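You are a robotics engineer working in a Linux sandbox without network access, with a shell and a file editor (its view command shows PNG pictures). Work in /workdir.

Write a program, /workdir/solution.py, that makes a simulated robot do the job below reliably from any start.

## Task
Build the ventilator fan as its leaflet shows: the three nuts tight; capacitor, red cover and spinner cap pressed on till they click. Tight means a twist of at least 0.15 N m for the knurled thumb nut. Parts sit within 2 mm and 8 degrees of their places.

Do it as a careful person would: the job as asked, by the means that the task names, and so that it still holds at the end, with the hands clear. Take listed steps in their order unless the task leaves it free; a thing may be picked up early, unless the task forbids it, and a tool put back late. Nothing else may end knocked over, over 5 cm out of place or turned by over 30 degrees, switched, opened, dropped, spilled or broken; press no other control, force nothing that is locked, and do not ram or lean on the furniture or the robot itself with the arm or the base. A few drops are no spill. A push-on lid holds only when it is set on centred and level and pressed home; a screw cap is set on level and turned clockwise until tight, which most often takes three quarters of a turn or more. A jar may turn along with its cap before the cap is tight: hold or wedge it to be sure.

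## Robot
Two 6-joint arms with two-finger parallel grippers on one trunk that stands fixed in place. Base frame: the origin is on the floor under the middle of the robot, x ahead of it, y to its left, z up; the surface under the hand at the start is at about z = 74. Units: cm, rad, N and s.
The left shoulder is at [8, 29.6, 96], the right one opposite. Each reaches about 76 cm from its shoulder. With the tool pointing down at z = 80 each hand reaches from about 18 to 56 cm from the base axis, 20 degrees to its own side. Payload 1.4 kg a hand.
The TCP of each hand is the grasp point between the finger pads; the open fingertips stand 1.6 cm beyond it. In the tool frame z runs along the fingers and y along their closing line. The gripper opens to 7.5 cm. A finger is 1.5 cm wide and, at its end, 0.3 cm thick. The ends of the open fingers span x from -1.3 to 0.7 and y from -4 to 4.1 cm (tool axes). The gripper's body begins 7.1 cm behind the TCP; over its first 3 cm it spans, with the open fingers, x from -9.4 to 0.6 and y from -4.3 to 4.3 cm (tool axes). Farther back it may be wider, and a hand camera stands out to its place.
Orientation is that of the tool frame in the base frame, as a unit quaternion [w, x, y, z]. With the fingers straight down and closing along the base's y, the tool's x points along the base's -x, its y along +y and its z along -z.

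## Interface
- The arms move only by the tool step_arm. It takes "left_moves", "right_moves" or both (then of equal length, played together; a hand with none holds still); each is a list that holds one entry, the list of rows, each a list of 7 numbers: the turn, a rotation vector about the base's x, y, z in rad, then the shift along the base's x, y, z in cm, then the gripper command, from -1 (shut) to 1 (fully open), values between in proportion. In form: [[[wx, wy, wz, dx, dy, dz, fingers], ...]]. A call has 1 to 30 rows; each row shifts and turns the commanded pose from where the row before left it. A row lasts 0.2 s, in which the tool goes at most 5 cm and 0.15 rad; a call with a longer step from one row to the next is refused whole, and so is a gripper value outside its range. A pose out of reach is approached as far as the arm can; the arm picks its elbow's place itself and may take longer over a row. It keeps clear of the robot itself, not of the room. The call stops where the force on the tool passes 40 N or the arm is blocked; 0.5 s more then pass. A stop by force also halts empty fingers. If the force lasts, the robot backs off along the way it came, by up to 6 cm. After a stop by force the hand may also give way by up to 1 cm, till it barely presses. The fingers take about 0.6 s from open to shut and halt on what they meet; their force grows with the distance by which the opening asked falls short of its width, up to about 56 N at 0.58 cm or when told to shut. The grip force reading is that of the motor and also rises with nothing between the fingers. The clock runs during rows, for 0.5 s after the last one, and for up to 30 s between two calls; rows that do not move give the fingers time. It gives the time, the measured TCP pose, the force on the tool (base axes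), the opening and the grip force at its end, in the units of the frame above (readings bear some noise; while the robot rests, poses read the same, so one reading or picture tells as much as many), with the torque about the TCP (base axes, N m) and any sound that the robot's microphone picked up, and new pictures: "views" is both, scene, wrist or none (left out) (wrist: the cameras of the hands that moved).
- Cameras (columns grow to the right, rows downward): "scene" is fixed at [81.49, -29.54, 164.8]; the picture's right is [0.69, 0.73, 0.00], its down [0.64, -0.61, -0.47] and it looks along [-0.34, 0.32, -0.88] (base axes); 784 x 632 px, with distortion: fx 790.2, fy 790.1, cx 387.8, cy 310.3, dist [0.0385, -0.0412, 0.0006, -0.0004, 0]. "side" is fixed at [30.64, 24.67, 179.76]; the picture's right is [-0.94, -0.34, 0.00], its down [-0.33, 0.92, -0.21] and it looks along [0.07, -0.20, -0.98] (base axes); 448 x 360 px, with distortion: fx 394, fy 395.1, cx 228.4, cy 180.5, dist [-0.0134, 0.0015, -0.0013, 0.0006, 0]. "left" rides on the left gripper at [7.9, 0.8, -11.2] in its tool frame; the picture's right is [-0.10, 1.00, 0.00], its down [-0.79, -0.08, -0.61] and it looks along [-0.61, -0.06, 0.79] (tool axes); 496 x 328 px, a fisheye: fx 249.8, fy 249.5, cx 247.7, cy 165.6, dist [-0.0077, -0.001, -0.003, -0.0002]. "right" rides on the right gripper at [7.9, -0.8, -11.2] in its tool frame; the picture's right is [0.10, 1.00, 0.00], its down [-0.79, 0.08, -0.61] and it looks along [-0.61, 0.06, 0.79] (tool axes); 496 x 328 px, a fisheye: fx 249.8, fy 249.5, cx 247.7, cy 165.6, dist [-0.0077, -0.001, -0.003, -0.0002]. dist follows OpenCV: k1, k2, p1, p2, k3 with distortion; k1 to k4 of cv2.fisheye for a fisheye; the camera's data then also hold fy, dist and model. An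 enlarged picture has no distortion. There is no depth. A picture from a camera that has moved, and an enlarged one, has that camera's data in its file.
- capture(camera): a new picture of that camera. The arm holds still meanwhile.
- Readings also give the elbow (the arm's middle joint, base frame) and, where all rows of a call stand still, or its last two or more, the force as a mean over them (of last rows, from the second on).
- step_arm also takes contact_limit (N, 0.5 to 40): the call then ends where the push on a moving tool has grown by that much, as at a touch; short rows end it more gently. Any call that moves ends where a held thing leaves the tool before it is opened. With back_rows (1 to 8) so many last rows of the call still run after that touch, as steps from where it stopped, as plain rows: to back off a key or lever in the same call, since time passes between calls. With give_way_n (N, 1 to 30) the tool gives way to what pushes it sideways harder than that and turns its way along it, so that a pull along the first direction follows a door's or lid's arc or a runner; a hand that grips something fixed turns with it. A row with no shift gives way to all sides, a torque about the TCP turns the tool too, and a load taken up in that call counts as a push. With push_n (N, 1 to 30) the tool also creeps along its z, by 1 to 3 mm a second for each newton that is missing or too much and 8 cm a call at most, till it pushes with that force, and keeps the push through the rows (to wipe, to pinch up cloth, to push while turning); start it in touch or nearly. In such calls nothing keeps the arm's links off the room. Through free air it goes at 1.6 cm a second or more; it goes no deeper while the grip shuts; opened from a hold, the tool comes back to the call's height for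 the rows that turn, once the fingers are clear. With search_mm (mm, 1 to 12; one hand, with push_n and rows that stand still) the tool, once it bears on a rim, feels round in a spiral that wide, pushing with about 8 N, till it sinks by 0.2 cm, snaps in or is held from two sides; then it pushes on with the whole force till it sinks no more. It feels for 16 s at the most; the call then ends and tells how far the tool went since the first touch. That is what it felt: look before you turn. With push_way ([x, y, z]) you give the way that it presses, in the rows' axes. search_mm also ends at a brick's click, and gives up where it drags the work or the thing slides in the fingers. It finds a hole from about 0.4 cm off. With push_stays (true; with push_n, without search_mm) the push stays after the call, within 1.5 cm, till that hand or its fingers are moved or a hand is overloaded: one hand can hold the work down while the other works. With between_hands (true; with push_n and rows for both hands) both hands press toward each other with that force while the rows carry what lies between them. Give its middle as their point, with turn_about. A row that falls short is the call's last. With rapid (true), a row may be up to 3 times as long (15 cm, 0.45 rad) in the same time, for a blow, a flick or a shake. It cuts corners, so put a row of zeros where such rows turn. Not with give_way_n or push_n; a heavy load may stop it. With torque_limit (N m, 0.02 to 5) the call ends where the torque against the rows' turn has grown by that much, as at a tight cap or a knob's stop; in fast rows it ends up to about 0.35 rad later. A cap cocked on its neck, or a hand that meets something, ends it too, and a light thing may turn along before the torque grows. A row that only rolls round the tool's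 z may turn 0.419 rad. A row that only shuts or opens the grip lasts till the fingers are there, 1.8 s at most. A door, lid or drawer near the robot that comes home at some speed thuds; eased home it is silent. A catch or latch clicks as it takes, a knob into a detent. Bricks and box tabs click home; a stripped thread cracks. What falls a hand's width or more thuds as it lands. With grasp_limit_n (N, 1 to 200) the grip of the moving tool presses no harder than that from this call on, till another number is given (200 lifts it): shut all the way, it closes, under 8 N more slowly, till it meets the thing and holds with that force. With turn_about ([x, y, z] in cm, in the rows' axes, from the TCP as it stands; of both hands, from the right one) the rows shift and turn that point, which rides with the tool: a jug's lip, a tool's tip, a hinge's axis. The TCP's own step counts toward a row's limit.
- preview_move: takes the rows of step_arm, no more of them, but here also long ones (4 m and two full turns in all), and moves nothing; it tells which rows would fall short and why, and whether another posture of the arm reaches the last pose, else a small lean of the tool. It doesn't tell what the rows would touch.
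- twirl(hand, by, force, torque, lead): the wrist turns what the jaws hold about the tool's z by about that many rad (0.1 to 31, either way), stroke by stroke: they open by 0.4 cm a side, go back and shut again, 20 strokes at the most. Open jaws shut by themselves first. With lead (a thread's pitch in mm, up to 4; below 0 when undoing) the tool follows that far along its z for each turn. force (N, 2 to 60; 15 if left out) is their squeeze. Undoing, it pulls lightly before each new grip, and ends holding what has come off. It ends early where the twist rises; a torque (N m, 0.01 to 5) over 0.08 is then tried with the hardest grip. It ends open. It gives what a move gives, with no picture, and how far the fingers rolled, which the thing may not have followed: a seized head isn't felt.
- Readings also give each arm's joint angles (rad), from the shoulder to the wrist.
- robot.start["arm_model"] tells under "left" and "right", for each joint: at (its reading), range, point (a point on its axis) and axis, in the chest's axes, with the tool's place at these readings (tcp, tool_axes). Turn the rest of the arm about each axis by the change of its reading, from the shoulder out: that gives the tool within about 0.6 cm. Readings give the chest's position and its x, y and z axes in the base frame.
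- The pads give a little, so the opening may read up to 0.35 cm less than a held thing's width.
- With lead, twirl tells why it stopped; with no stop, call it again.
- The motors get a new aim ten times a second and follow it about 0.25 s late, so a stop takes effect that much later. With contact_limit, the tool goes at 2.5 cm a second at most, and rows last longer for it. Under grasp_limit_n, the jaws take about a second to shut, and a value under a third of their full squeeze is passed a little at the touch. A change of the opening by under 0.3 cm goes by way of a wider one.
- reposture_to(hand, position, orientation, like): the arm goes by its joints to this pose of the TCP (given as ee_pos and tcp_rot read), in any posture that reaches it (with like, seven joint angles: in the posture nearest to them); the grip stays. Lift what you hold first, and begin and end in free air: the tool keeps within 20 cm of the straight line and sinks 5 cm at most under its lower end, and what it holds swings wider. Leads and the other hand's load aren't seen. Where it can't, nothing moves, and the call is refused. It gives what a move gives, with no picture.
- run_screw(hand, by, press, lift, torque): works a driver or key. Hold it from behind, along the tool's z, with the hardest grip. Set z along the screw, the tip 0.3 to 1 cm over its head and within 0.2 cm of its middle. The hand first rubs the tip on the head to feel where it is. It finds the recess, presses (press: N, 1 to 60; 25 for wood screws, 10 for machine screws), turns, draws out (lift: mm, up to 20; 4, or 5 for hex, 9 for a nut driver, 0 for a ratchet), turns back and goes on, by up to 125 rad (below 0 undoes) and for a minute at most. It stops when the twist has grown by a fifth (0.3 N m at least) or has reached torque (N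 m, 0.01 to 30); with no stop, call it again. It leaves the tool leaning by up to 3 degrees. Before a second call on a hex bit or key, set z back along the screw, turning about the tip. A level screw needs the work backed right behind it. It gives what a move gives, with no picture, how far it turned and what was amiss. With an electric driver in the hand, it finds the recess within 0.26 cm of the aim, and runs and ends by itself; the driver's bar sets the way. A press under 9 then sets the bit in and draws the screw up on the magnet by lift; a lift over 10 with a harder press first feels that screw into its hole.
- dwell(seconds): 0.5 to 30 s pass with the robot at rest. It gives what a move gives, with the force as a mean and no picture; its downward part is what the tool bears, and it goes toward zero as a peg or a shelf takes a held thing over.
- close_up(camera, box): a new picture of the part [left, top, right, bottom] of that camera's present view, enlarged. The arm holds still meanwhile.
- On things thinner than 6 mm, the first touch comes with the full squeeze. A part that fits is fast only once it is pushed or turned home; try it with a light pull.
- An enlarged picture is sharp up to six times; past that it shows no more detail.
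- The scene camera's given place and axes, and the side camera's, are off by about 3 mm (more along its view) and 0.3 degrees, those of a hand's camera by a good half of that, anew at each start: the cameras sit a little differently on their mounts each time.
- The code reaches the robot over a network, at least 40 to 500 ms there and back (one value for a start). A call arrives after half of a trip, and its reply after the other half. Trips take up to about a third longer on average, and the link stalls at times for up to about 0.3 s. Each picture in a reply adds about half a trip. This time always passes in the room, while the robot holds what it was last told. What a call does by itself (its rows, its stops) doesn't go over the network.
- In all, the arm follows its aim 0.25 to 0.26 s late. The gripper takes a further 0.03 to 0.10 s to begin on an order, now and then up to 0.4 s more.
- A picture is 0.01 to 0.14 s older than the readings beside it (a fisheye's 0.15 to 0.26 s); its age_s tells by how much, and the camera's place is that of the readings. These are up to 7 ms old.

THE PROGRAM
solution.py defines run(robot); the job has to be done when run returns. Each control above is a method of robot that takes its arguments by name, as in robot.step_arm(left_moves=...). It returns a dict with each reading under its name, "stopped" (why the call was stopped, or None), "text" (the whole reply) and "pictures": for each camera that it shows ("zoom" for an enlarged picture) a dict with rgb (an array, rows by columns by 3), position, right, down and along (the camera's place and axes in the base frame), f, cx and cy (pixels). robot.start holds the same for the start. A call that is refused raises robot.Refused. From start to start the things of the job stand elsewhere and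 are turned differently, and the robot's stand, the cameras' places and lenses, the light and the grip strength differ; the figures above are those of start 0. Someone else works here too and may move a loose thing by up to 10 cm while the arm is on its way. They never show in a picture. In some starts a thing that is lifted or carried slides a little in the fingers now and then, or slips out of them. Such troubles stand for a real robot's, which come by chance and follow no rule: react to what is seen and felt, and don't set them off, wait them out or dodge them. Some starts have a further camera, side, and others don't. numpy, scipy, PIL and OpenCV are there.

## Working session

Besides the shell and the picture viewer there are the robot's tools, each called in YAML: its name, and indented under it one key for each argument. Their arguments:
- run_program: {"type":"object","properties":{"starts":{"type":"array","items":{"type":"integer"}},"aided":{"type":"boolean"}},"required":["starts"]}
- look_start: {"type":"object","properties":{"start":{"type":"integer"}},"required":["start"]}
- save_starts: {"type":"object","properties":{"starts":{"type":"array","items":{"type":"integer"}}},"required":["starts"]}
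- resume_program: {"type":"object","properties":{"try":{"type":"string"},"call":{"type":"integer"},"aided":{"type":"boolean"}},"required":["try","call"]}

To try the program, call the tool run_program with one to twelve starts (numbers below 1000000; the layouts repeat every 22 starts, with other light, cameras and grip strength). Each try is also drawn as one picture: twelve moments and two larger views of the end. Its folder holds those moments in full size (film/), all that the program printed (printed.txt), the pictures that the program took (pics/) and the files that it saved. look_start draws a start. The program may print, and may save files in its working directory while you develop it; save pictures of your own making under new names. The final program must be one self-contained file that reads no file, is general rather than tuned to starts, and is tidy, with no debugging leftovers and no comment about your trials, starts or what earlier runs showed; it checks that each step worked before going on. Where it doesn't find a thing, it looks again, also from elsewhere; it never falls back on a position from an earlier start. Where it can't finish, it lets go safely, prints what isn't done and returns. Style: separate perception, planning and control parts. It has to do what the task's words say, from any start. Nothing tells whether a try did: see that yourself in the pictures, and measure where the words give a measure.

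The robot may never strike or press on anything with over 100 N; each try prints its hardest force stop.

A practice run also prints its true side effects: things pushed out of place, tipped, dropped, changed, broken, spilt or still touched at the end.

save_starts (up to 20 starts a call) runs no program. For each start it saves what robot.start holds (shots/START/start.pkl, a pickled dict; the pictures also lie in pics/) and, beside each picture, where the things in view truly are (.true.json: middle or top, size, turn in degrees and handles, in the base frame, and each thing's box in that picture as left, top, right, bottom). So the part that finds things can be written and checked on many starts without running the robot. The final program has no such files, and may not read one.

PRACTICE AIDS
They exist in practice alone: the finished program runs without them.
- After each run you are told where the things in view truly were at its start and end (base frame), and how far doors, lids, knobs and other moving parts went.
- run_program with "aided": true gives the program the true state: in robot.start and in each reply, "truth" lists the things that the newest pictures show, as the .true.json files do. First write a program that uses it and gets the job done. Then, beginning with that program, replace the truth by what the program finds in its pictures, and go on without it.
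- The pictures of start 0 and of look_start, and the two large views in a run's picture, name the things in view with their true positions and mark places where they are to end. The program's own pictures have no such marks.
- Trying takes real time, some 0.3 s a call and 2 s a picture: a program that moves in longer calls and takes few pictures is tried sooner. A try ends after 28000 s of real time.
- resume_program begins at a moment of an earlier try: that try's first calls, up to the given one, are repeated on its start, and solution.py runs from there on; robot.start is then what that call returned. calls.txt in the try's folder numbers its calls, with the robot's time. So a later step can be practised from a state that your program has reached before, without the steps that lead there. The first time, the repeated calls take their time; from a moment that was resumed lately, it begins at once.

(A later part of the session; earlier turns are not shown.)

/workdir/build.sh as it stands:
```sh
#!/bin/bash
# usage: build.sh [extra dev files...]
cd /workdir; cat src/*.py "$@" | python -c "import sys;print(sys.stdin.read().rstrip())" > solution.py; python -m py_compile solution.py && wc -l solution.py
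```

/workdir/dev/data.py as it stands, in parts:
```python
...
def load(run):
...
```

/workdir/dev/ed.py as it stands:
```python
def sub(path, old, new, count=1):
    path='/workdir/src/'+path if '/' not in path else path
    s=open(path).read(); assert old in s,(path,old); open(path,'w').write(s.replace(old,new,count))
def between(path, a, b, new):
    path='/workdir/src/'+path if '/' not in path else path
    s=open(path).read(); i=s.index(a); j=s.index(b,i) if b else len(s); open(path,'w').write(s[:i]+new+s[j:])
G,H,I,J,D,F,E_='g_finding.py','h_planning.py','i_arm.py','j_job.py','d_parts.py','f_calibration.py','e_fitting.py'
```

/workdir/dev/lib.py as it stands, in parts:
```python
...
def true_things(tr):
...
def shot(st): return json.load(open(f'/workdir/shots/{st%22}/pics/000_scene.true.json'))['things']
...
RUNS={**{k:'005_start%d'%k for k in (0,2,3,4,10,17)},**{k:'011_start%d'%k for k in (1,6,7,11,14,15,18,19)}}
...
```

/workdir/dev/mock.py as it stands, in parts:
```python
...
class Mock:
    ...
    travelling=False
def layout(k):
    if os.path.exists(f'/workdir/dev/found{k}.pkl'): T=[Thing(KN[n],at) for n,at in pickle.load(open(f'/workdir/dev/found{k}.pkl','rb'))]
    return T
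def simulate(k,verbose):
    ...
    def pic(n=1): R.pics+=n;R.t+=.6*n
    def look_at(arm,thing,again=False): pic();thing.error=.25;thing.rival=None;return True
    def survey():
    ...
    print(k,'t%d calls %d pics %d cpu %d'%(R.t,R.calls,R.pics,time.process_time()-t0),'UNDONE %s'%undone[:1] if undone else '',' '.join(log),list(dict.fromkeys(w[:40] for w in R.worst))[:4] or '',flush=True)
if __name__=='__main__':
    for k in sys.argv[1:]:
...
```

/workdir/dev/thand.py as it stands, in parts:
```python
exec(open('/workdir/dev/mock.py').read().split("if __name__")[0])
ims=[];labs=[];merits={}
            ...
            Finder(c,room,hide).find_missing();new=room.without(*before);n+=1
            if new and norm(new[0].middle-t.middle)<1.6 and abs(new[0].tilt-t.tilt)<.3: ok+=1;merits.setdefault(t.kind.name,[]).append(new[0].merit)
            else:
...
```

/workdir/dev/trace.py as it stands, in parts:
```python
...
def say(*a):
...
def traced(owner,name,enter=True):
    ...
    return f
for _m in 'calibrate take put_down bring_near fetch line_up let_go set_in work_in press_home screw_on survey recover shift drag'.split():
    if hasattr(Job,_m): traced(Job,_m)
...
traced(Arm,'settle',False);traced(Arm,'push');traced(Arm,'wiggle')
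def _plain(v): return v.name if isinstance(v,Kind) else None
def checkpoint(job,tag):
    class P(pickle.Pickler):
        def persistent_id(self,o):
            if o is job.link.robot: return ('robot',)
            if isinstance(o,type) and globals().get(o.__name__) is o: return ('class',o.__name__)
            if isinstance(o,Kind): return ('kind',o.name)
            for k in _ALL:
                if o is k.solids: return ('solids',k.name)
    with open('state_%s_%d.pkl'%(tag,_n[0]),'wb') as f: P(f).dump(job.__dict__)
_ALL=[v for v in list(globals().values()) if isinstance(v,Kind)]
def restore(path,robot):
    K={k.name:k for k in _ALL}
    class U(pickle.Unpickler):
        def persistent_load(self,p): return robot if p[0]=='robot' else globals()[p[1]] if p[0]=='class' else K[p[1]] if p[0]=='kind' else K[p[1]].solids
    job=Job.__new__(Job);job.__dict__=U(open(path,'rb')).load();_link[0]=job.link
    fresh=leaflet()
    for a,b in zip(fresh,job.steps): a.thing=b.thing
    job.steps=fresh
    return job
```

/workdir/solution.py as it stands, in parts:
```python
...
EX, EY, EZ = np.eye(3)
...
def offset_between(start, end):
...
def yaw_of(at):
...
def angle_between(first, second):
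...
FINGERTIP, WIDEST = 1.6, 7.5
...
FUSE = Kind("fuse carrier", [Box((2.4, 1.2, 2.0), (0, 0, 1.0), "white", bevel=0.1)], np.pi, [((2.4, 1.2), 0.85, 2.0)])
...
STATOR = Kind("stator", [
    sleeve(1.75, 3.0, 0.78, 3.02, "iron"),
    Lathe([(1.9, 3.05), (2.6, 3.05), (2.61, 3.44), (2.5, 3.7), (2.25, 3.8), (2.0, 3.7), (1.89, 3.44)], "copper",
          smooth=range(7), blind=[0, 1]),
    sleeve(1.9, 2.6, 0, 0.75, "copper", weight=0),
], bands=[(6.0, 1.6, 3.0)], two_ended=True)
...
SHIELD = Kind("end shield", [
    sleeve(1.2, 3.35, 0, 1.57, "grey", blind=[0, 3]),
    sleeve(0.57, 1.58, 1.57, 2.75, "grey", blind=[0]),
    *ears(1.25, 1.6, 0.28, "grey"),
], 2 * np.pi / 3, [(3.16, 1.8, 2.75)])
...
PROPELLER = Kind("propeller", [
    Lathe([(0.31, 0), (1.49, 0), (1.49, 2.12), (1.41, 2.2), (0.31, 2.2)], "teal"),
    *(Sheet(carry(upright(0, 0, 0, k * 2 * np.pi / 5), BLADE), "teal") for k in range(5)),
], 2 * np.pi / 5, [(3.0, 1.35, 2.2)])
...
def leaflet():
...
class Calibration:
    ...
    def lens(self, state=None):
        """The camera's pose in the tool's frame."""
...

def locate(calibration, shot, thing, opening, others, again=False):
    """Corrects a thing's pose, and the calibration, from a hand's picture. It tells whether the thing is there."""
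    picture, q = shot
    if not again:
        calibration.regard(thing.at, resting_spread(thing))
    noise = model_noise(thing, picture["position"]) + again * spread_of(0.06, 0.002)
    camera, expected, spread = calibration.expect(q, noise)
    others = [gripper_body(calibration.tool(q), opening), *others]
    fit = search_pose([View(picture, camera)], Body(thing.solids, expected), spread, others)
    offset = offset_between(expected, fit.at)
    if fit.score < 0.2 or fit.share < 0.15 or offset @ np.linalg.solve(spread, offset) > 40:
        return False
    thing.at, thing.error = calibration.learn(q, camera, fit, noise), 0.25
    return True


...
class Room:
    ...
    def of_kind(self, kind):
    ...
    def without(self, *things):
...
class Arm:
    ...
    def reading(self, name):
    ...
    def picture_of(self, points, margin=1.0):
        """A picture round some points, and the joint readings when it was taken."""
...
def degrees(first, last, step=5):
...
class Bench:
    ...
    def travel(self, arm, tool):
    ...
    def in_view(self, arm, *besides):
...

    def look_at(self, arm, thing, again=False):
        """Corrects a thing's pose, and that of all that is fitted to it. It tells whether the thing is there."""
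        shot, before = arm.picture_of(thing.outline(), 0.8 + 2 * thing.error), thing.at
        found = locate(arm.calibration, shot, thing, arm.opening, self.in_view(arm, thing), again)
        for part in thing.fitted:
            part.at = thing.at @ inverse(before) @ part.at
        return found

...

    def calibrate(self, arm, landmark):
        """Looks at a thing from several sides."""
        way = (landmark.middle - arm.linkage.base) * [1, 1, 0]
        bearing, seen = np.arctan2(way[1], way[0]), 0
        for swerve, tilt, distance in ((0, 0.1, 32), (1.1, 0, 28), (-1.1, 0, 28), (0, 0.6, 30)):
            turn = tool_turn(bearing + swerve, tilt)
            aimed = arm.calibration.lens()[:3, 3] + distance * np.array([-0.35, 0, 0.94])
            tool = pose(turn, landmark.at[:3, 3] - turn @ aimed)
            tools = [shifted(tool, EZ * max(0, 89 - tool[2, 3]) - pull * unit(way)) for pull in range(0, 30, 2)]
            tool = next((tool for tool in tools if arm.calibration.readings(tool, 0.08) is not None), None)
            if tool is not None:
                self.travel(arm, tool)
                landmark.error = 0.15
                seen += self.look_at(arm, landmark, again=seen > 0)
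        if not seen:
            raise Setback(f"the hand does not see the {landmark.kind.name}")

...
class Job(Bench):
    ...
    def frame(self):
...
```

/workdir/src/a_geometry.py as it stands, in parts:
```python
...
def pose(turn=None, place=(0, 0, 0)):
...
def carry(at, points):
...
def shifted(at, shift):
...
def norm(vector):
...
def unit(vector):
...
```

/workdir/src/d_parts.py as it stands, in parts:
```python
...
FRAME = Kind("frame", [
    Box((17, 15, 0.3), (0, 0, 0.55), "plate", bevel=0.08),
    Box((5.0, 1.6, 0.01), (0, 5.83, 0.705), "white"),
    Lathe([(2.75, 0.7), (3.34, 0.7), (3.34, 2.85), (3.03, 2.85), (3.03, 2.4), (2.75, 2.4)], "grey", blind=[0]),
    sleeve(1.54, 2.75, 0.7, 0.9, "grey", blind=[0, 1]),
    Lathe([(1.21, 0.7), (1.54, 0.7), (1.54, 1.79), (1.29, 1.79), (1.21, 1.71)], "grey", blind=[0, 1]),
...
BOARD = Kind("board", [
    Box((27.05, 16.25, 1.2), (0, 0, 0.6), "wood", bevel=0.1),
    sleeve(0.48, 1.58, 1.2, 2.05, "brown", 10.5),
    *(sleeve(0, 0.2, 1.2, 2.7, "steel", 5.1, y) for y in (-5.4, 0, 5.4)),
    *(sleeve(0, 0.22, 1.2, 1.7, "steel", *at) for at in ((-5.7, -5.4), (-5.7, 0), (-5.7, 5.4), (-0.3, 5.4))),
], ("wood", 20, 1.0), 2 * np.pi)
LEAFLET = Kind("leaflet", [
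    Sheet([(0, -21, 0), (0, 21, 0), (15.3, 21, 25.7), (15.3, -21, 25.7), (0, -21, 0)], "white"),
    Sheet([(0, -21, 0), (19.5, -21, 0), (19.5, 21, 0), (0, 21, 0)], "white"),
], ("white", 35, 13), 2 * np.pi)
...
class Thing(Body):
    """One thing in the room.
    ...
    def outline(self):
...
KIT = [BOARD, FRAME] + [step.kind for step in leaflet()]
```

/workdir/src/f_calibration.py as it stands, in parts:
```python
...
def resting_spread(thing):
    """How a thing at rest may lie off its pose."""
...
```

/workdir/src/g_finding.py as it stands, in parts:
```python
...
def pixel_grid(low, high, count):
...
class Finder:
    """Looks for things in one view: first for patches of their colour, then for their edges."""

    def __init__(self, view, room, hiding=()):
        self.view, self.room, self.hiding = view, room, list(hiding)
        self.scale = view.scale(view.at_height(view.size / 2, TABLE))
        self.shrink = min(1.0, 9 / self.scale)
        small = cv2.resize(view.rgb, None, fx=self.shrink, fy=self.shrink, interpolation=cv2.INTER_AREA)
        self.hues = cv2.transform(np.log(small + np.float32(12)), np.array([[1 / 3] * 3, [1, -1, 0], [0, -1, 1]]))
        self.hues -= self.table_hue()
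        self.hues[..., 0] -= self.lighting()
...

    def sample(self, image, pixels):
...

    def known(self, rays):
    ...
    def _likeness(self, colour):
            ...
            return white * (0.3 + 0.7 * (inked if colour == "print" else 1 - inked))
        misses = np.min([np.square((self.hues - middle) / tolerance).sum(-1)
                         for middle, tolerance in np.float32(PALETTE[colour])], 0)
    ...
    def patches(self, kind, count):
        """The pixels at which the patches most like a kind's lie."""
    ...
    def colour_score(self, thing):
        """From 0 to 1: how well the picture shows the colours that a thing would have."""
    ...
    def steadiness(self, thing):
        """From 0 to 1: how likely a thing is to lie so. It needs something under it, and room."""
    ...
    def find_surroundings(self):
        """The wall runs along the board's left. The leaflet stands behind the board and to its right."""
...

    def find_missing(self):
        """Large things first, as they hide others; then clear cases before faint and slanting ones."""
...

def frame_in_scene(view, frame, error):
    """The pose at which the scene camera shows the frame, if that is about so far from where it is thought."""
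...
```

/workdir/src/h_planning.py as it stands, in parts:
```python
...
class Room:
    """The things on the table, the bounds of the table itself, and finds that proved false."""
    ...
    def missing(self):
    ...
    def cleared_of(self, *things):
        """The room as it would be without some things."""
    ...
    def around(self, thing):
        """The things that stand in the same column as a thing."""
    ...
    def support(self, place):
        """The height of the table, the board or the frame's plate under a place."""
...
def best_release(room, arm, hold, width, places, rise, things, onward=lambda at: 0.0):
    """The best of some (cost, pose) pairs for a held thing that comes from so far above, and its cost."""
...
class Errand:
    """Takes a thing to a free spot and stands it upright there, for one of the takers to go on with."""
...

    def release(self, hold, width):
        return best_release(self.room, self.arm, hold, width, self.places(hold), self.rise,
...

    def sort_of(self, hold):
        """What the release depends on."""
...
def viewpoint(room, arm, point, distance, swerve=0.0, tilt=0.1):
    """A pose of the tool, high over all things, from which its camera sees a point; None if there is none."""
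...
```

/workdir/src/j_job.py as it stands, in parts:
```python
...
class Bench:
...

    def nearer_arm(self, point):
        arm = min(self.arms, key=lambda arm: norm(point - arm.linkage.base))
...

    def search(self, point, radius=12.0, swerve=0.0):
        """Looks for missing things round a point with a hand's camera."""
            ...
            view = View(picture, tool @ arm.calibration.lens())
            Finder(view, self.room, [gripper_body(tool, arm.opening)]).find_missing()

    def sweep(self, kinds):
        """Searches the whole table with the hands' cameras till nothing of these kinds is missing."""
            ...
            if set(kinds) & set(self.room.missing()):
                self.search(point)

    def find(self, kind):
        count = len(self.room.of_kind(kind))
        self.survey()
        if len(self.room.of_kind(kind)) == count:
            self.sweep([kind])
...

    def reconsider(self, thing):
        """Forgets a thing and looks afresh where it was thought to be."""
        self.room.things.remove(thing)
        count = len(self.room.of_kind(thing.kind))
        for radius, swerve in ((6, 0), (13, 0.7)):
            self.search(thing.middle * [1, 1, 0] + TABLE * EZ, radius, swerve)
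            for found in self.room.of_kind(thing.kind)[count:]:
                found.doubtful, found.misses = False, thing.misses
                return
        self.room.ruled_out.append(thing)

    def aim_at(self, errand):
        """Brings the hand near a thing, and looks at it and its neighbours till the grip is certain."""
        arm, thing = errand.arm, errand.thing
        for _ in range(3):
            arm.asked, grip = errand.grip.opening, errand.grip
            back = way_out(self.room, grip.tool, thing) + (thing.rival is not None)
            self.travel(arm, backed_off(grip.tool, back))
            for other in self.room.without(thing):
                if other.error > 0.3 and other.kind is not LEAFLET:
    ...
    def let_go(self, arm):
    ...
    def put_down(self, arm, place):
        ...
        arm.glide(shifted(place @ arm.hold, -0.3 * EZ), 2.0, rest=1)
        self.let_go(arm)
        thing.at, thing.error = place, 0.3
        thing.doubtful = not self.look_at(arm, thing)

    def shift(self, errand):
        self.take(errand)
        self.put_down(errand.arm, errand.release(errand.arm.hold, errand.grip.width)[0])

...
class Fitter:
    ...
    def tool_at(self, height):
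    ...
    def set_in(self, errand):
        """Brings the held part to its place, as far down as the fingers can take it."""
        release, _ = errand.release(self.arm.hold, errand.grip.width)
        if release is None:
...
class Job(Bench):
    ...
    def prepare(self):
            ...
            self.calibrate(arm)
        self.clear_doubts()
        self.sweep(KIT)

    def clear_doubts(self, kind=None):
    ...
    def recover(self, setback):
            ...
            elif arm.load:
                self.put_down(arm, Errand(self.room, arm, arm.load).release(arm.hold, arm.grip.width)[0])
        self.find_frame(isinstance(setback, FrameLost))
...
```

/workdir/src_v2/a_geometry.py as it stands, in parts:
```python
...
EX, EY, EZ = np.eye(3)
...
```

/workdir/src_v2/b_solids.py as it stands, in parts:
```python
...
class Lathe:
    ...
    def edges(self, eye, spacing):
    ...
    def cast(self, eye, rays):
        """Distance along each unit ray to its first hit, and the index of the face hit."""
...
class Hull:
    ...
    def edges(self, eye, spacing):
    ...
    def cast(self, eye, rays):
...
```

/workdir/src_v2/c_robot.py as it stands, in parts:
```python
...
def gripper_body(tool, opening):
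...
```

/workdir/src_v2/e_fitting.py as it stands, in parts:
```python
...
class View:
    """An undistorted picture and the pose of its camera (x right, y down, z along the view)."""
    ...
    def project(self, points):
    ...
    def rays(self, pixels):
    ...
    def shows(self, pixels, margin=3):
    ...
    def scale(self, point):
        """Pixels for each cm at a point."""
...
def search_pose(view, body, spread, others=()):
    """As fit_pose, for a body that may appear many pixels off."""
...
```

View /workdir/v/handb.jpg

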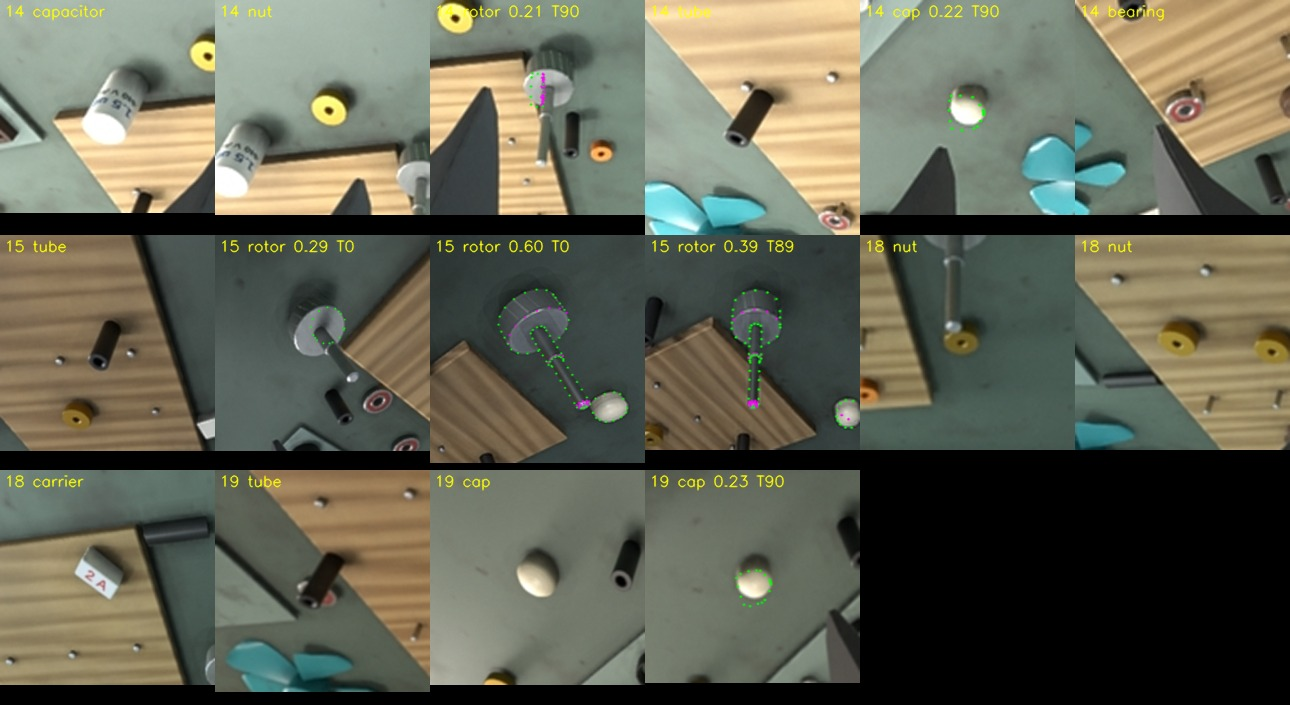

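```bash
cd /workdir; export OPENBLAS_NUM_THREADS=1; cat > dev/thand2.py <<'E'
exec(open('/workdir/dev/mock.py').read().split("if __name__")[0])
H={}
for k in (1,6,7,11,14,15,18,19):
    L=[e for e in load(RUNS[k]) if e['tag']=='hand' and e['box']==[84,0,412,328]];T=layout(k);tr=true_things(shot(k))
    off=(tr[0].middle-[t for t in T if t.kind is FRAME][0].middle)*[1,1,0]
    for t in T: t.at=shifted(t.at,off)
    for e in L:
        v=View(e['pic'],e['cam']);hide=[gripper_body(e['tool'],7.5)]
        vis=[t for t in T if t.kind not in(FRAME,BOARD,LEAFLET) and norm(t.middle-v.eye)<38 and v.shows(v.project(t.outline()),20).all() and (hide[0].cast(v.eye,unit(t.outline()-v.eye))[0]>99).all()]
        for t in vis:
            room=Room();room.things=[o for o in T if o is not t];c=v.around(v.project(t.middle),7*v.scale(t.middle));F=Finder(c,room,hide)
            f=search_pose(c,t,resting_spread(t),hide+room.things);th=Thing(t.kind,f.at)
            px=c.project(carry(f.at,EZ*t.kind.patch[2]));P=F.patches(t.kind,10);d=[norm(p-px)/F.scale for p in P]
            H.setdefault(t.kind.name,[]).append((f.score,F.colour_score(th),F.steadiness(th),min(d+[9])))
            corners=c.project(th.outline());pix=pixel_grid(corners.min(0),corners.max(0),14);col=th.cast(c.eye,c.rays(pix))[1]
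            for cc in set(col)-{''}: H.setdefault('c:'+{'print':'white','blank':'white'}.get(cc,cc),[]).extend(F.sample(F.hues,pix[col==cc]).tolist())
for n,v in sorted(H.items()):
    v=np.array(v)
    if n[:2]=='c:': print(n,*np.percentile(v,[10,50,90],0).T.round(2),PALETTE[n[2:]][0][0])
    else: print(n,len(v),'score',np.percentile(v[:,0],[5,25,50]),'col',np.percentile(v[:,1],[5,25,50]),'unsteady',(v[:,2]<.5).sum(),'nopatch',(v[:,3]>1.2).sum())
E
python dev/thand2.py
```

```text
bearing 31 score [0.41 0.46 0.51] col [0.42 0.53 0.6 ] unsteady 0 nopatch 0
c:black [-1.4  -0.91 -0.24] [-0.    0.09  0.34] [-0.27 -0.    0.08] (-0.9, 0.1, 0.03)
c:brass [-0.97 -0.05  0.29] [0.15 0.3  0.42] [-0.97 -0.69 -0.33] (-0.2, 0.3, -0.77)
c:copper [-0.64 -0.15  0.3 ] [0.21 0.49 0.67] [-0.47 -0.21 -0.01] (-0.15, 0.62, -0.45)
c:grey [-0.1   0.51  0.61] [0.08 0.1  0.11] [0.03 0.06 0.07] (0.45, 0.1, 0.05)
c:orange [-0.93  0.22  0.35] [0.36 0.6  0.74] [-0.84 -0.5  -0.27] (-0.05, 0.66, -0.68)
c:red [-0.62 -0.07  0.19] [0.34 0.64 1.26] [-0.06  0.03  0.06] (-0.15, 1.05, 0.03)
c:steel [-0.73  0.01  0.46] [0.02 0.12 0.32] [-0.05  0.03  0.07] (0.05, 0.11, 0.03)
c:white [-0.35  0.51  0.87] [0.06 0.12 0.2 ] [-0.1   0.    0.07] (0.65, 0.12, 0.02)
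capacitor 13 score [0.39 0.45 0.5 ] col [0.17 0.36 0.68] unsteady 2 nopatch 6
collar 12 score [0.61 0.64 0.67] col [0.2  0.49 0.59] unsteady 0 nopatch 0
end shield 4 score [0.46 0.46 0.47] col [0.86 0.87 0.89] unsteady 0 nopatch 0
fuse carrier 4 score [0.45 0.49 0.52] col [0.21 0.44 0.66] unsteady 0 nopatch 0
nut 39 score [0.39 0.46 0.55] col [0.34 0.53 0.63] unsteady 0 nopatch 0
nylon spacer 18 score [0.47 0.53 0.56] col [0.   0.49 0.71] unsteady 4 nopatch 1
red cover 6 score [0.66 0.68 0.72] col [0.75 0.77 0.83] unsteady 0 nopatch 0
rotor 13 score [0.3  0.33 0.38] col [0.46 0.67 0.73] unsteady 0 nopatch 0
spinner cap 13 score [0.31 0.39 0.49] col [0.05 0.55 0.7 ] unsteady 0 nopatch 0
stator 10 score [0.36 0.39 0.42] col [0.54 0.61 0.64] unsteady 0 nopatch 0
tube 40 score [0.39 0.48 0.53] col [0.2  0.46 0.64] unsteady 0 nopatch 8
```

```bash
cd /workdir; export OPENBLAS_NUM_THREADS=1; python - <<'E'
exec(open('dev/ed.py').read())
sub(G,'''    """Looks for things in one view: first for patches of their colour, then for their edges."""

    def __init__(self, view, room, hiding=()):
        self.view, self.room, self.hiding = view, room, list(hiding)
''','''    """Looks for things in one view: first for patches of their colour, then for their edges.

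    For a hand's view, hand is the gripper. That camera also sees things from their shaded side.
    """

    def __init__(self, view, room, hand=None):
        self.view, self.room, self.hiding = view, room, [hand] if hand else []
        self.latitude = np.float32([2.0, 1.2, 1.2] if hand else [1, 1, 1])
''')
sub(G,'''        misses = np.min([np.square((self.hues - middle) / tolerance).sum(-1)''','''        latitude = 1 if colour in ("table", "plate") else self.latitude
        misses = np.min([np.square((self.hues - middle) / (tolerance * latitude)).sum(-1)''')
sub(J,'Finder(view, self.room, [gripper_body(tool, arm.opening)])','Finder(view, self.room, gripper_body(tool, arm.opening))')
sub('dev/thand.py','Finder(c,room,hide)','Finder(c,room,hide[0])')
sub('dev/thand.py',"            if new and norm","            new=[x for x in new if x.kind is t.kind]\n            if new and norm")
E
(timeout 550 python dev/thand.py a 1 6 7 11 > /tmp/o1 2>&1 & timeout 550 python dev/thand.py b 14 15 18 19 > /tmp/o2 2>&1; wait); cat /tmp/o1 /tmp/o2 | cut -c1-500; python -c "
import cv2,numpy as np
a,b=[cv2.imread('v/hand%s.jpg'%k) for k in 'ab'];cv2.imwrite('v/hand.jpg',np.vstack([a,b]))"
```

```text
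1 24/30 0.7s rotor tube cap capacitor tube cap
6 18/21 0.1s capacitor capacitor cap
7 26/27 0.3s capacitor
11 23/25 0.2s spacer collar
{'fuse carrier': [0.37, 0.44], 'tube': [0.27, 0.43], 'nylon spacer': [0.42, 0.51], 'collar': [0.45, 0.49], 'nut': [0.19, 0.43], 'capacitor': [0.24, 0.26], 'stator': [0.31, 0.32], 'bearing': [0.2, 0.4], 'end shield': [0.42, 0.43], 'red cover': [0.65, 0.71], 'rotor': [0.21, 0.27], 'spinner cap': [0.5, 0.52]}
14 20/22 0.7s capacitor rotor
15 22/23 0.7s rotor
18 17/21 1.2s rotor nut nut carrier
19 34/34 0.1s 
{'tube': [0.2, 0.44], 'nut': [0.24, 0.45], 'collar': [0.36, 0.48], 'rotor': [0.29, 0.33], 'spinner cap': [0.29, 0.44], 'bearing': [0.18, 0.37], 'capacitor': [0.35, 0.47], 'stator': [0.24, 0.33], 'red cover': [0.64, 0.68], 'nylon spacer': [0.37, 0.51], 'fuse carrier': [0.32, 0.32], 'end shield': [0.43, 0.43]}
```

View /workdir/v/hand.jpg

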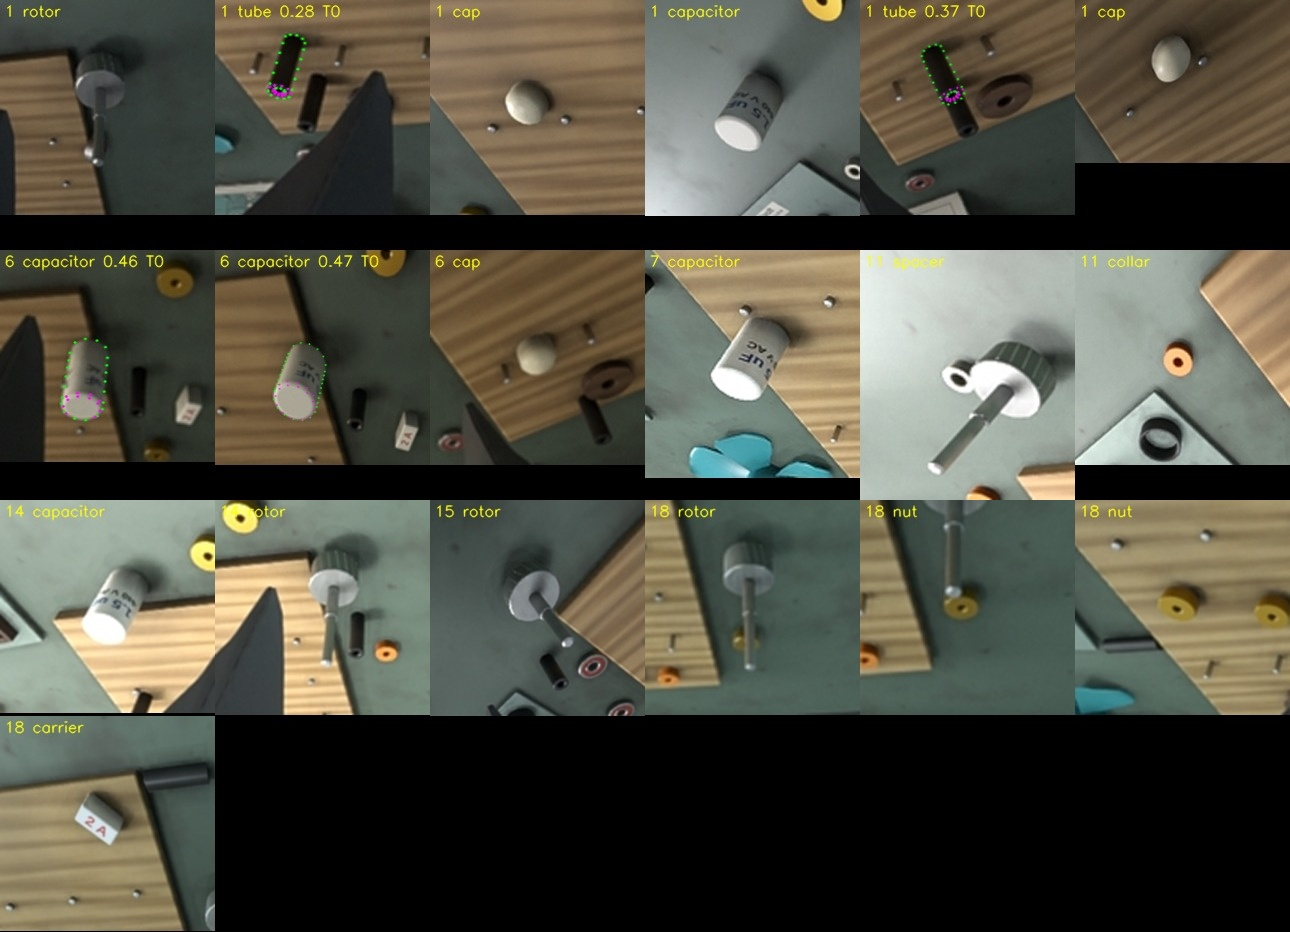

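```bash
cd /workdir; export OPENBLAS_NUM_THREADS=1; python - <<'E'
exec(open('dev/ed.py').read())
sub(F,'def locate(calibration, shot, thing, opening, others, again=False):','def locate(calibration, shot, thing, opening, others, least, again):')
sub(F,'fit.score < 0.2 or','fit.score < least or')
between(G,'    def find_missing','def frame_in_scene','''    def find_missing(self, kinds=tuple(KIT)):
        """Large things first, as they hide others; then clear cases before faint and slanting ones."""
        kinds = set(kinds)
        self.find(kinds & {BOARD, FRAME}, [0], 0.15, 2)
        if self.room.of_kind(BOARD) and not self.room.of_kind(LEAFLET):
            self.find_surroundings()
        parts = kinds - {BOARD, FRAME}
        self.find(parts & {PROPELLER, SHIELD, STATOR}, [0], 0.25, 2)
        self.find(parts - {FUSE}, [0], 0.33, 10)
        self.find(parts, [0, 90, 180], 0.18, 5)
        self.find(parts, [30, 60, 120, 150], 0.16, 1)


''')
sub(J,'def look_at(self, arm, thing, again=False):','def look_at(self, arm, thing, least=0.22, again=False):')
sub(J,'self.in_view(arm, thing), again)','self.in_view(arm, thing), least, again)')
between(J,'    def search(self','    def sweep','''    def hover(self, point, distance, swerve=0.0):
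        """Brings a hand to where its camera sees a point, and gives that arm."""
        arm = min(self.arms, key=lambda arm: norm(point - arm.linkage.base))
        if (tool := viewpoint(self.room, arm, point, distance, swerve, 0.25)) is not None:
            arm.asked = WIDEST
            self.travel(arm, tool)
        return arm

    def search(self, arm, point, radius, kinds):
        """Looks for missing things round a point with a hand's camera, and gives those that a closer look bears out."""
        picture, q = arm.picture_of(point + radius * np.array([EX, -EX, EY, -EY]), 0)
        tool, known = arm.calibration.tool(q), list(self.room.things)
        view = View(picture, tool @ arm.calibration.lens())
        Finder(view, self.room, gripper_body(tool, arm.opening)).find_missing(kinds)
        for thing in self.room.without(*known):
            if not self.look_at(arm, thing, 0.3):
                self.room.things.remove(thing)
        return self.room.without(*known)

''')
sub(J,'                self.search(point)\n','                self.search(self.hover(point, 28), point, 12, kinds)\n')
between(J,'    def nearer_arm','    def calibrate','')
between(J,'    def reconsider','    def aim_at','''    def reconsider(self, thing):
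        """Looks afresh, from near by, where a thing was thought to be. It may lie otherwise, or be gone."""
        thing.doubtful, thing.error = False, 0.6
        for swerve in (0.0, 0.9):
            arm = self.hover(thing.middle, 22, swerve)
            if thing.misses < 2 and self.look_at(arm, thing, 0.38):
                return
            self.room.things.remove(thing)
            for found in self.search(arm, thing.middle, 6, [thing.kind]):
                found.doubtful, found.misses = False, min(thing.misses, 1)
                return
            self.room.things.append(thing)
            if thing.misses < 3 and self.look_at(arm, thing, 0.28):
                return
        self.room.things.remove(thing)
        self.room.ruled_out.append(thing)
        self.room.last_missed = thing.middle

''')
sub(J,'''            self.survey()
        if {FRAME''','''            self.survey()
        if {FRAME''')
sub(J,'''        self.clear_doubts()
        self.sweep(KIT)''','''        self.clear_doubts()
        self.sweep(KIT)
        self.clear_doubts()''')
sub('dev/mock.py','def look_at(arm,thing,again=False)','def look_at(arm,thing,least=0,again=False)')
between('dev/trace.py',"for _m in 'calibrate take","def _plain",'''_fmt0=_fmt
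def _fmt(x):
    if isinstance(x,Errand): return '%s %s %s cost %.1f'%(type(x).__name__,_fmt0(x.arm),_fmt0(x.thing),x.cost)+(' tilt%d w%.1f o%.1f'%(np.degrees(angle_between(x.grip.tool[:3,2],-EZ)),x.grip.width,x.grip.opening) if x.grip else '')
    if isinstance(x,list): return '['+','.join(map(_fmt,x))+']'
    if isinstance(x,Kind): return x.name
    return _fmt0(x)
for _m in 'calibrate take put_down let_go survey recover reconsider sweep hover fit site_frame find_frame'.split(): traced(Job,_m)
for _m in 'set_in pass_gate press_home screw_on'.split(): traced(Fitter,_m)
for _m in 'lower misfit press_in reach_nut secure'.split(): traced(Fitter,_m,False)
traced(Job,'search',False);traced(Arm,'push');traced(Arm,'wiggle')
def _wrap(owner,name,after):
    f=getattr(owner,name)
    def g(self,*a,**k):
        n=_n[0];r=f(self,*a,**k);after(self,n,r,*a);return r
    setattr(owner,name,g)
_wrap(Arm,'close_in',lambda s,n,r,goal,*a:say('close_in',_n[0]-n,offset_between(s.tool,goal)[:3],'%.1f'%np.degrees(norm(offset_between(s.tool,goal)[3:]))))
_wrap(Fitter,'lower',lambda s,n,r,*a:say('  h %.2f'%s.height,'F',s.arm.reading('ft_force')))
_wrap(Arm,'push',lambda s,n,r,*a:say('  z %.2f'%s.tool[2,3],'F',s.arm.reading('ft_force')))
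_wrap(Fitter,'turn_nut',lambda s,n,r,*a:say('turn',*map(_fmt,a),r,'turns %.2f w%.2f'%(s.turns,s.arm.opening),'T',s.arm.reading('wrist_torque'),'F',s.arm.reading('ft_force'),'e',(s.tool_at(s.nut_height)-s.arm.tool)[:3,3],'frame',s.room.frame.at[:2,3],'%.1f'%np.degrees(yaw_of(s.room.frame.at))))
_wrap(Job,'survey',lambda s,n,r:say('room',*[_fmt(t)+'?'*int(t.doubtful) for t in s.room.things if t.error>.5],'missing',_fmt(s.room.missing())))
_wrap(Job,'take',lambda s,n,r,e:say('held w%.2f'%e.arm.opening,offset_between(e.grip.hold,e.arm.hold)))
_wrap(Job,'fit',lambda s,n,r,step:(say('DONE',step.kind.name,'cpu %.0f'%time.process_time()),checkpoint(s,'s%d'%s.steps.index(step))))
''')
between('dev/trace.py','    fresh=leaflet()',None,'    return job\n')
sub('dev/trace.py',"            for k in _ALL:","            if isinstance(o,Setback): return ('none',)\n            for k in _ALL:")
sub('dev/trace.py',"return robot if p[0]=='robot' else","return None if p[0]=='none' else robot if p[0]=='robot' else")
sub('dev/trace.py',"    with open('state_%s_%d.pkl'%(tag,_n[0]),'wb') as f: P(f).dump(job.__dict__)","""    try:
        keep=job.link.readings;job.link.readings={k:v for k,v in keep.items() if k!='pictures'}
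        with open('state_%s_%d.pkl'%(tag,_n[0]),'wb') as f: P(f).dump(job.__dict__)
    except Exception as e: say('no checkpoint',repr(e)[:100])
    job.link.readings=keep""")
sub('dev/mock.py',"def layout(k):","def layout(k):\n    k=int(k)")
E
(timeout 500 python dev/mock.py 2 > /tmp/o1 & timeout 500 python dev/mock.py 10 > /tmp/o2; wait); cat /tmp/o1 /tmp/o2 | uniq | cut -c1-420
./build.sh dev/trace.py; cd /tmp && python -c "
import importlib.util as u
s=u.spec_from_file_location('solution','/workdir/solution.py');m=u.module_from_spec(s);s.loader.exec_module(m);print('ok')"
```

```text
2 t1334 calls 566 pics 187 cpu 34  SITE:fraR9[39. -8.] carL(5.8) covR tubL tubL UP:tubR55 tubR beaR(3.6) staR rotL UP:spaL39 spaL beaR shiR nutL [51] nutL [75] UP:nutL nutR [48] UP:colL19 colL UP:proR40 proR UP:capL34 capR ['HIT spinner cap -0.9', 'HIT spinner cap -0.2']
Setback: the collar does not come to lie well.
10 t2189 calls 1089 pics 360 cpu 64 UNDONE ['collar'] SITE:fraR10[35.  0.] capL RELAY:carL(4.3) UP:carR54 carR covR tubL UP:tubL20 tubL UP:tubL24 tubL beaL staR rotL UP:spaL spaL UP:beaL44 beaL shiR nutL [48] nutL [48] nutL [55] RELAY:colL55(5.0) UP:colL34 UP:colL34 UP:colL34 UP:colL34 UP:colL34 UP:colL34 UP:colL34 UP:colL34 UP:colL34 UP:colL34 UP:colL34 UP:colL34 UP:colL34 UP:colL34 UP:colL34 UP:colL34 UP:colL34 UP:
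2560 solution.py
ok
```

```bash
cd /workdir; export OPENBLAS_NUM_THREADS=1; python - <<'E'
exec(open('dev/ed.py').read())
between(H,'    def release(self, hold, width):','    def sort_of','''    def release(self, hold, width, drop=0.0):
        """The best pose in which to let the thing go, up to drop over its place, and its cost."""
        places = [(cost, shifted(at, drop * EZ)) for cost, at in self.places(hold)]
        return best_release(self.room, self.arm, hold, width, places, self.rise, self.room.without(self.thing),
                            self.onward)

    def destination(self):
        """Where to let the thing go, as it truly lies in the fingers; None if there is no such pose."""
        places = (self.release(self.arm.hold, self.arm.grip.width, drop)[0] for drop in (0, 0.15, 0.3, 0.5))
        return next((place for place in places if place is not None), None)

''')
sub(J,'errand.release(errand.arm.hold, errand.grip.width)[0])','errand.destination())')
sub(J,'release, _ = errand.release(self.arm.hold, errand.grip.width)','release = errand.destination()')
sub(J,'Errand(self.room, arm, arm.load).release(arm.hold, arm.grip.width)[0])','Errand(self.room, arm, arm.load).destination())')
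sub(J,'''        thing.at, thing.error = place, 0.3
''','''        fall = thing.outline()[:, 2].min() - self.room.cleared_of(thing).support(thing.middle)
        thing.at, thing.error = shifted(place, -fall * EZ), 0.3
''')
sub(J,'''        self.let_go(arm)
        fall =''','''        self.let_go(arm)
        thing.at = place
        fall =''')
E
timeout 500 python dev/mock.py 10 | uniq | cut -c1-420
./build.sh dev/trace.py
```

```text
10 t1408 calls 603 pics 205 cpu 46  SITE:fraR10[35.  0.] capL RELAY:carL(4.3) UP:carR54 carR covR tubL UP:tubL20 tubL UP:tubL24 tubL beaL staR rotL UP:spaL spaL UP:beaL44 beaL shiR nutL [48] nutL [48] nutL [55] RELAY:colL55(5.0) UP:colL34 colL UP:proR50 proR UP:capL34 capL ['HIT frame -0.0']
2569 solution.py
```

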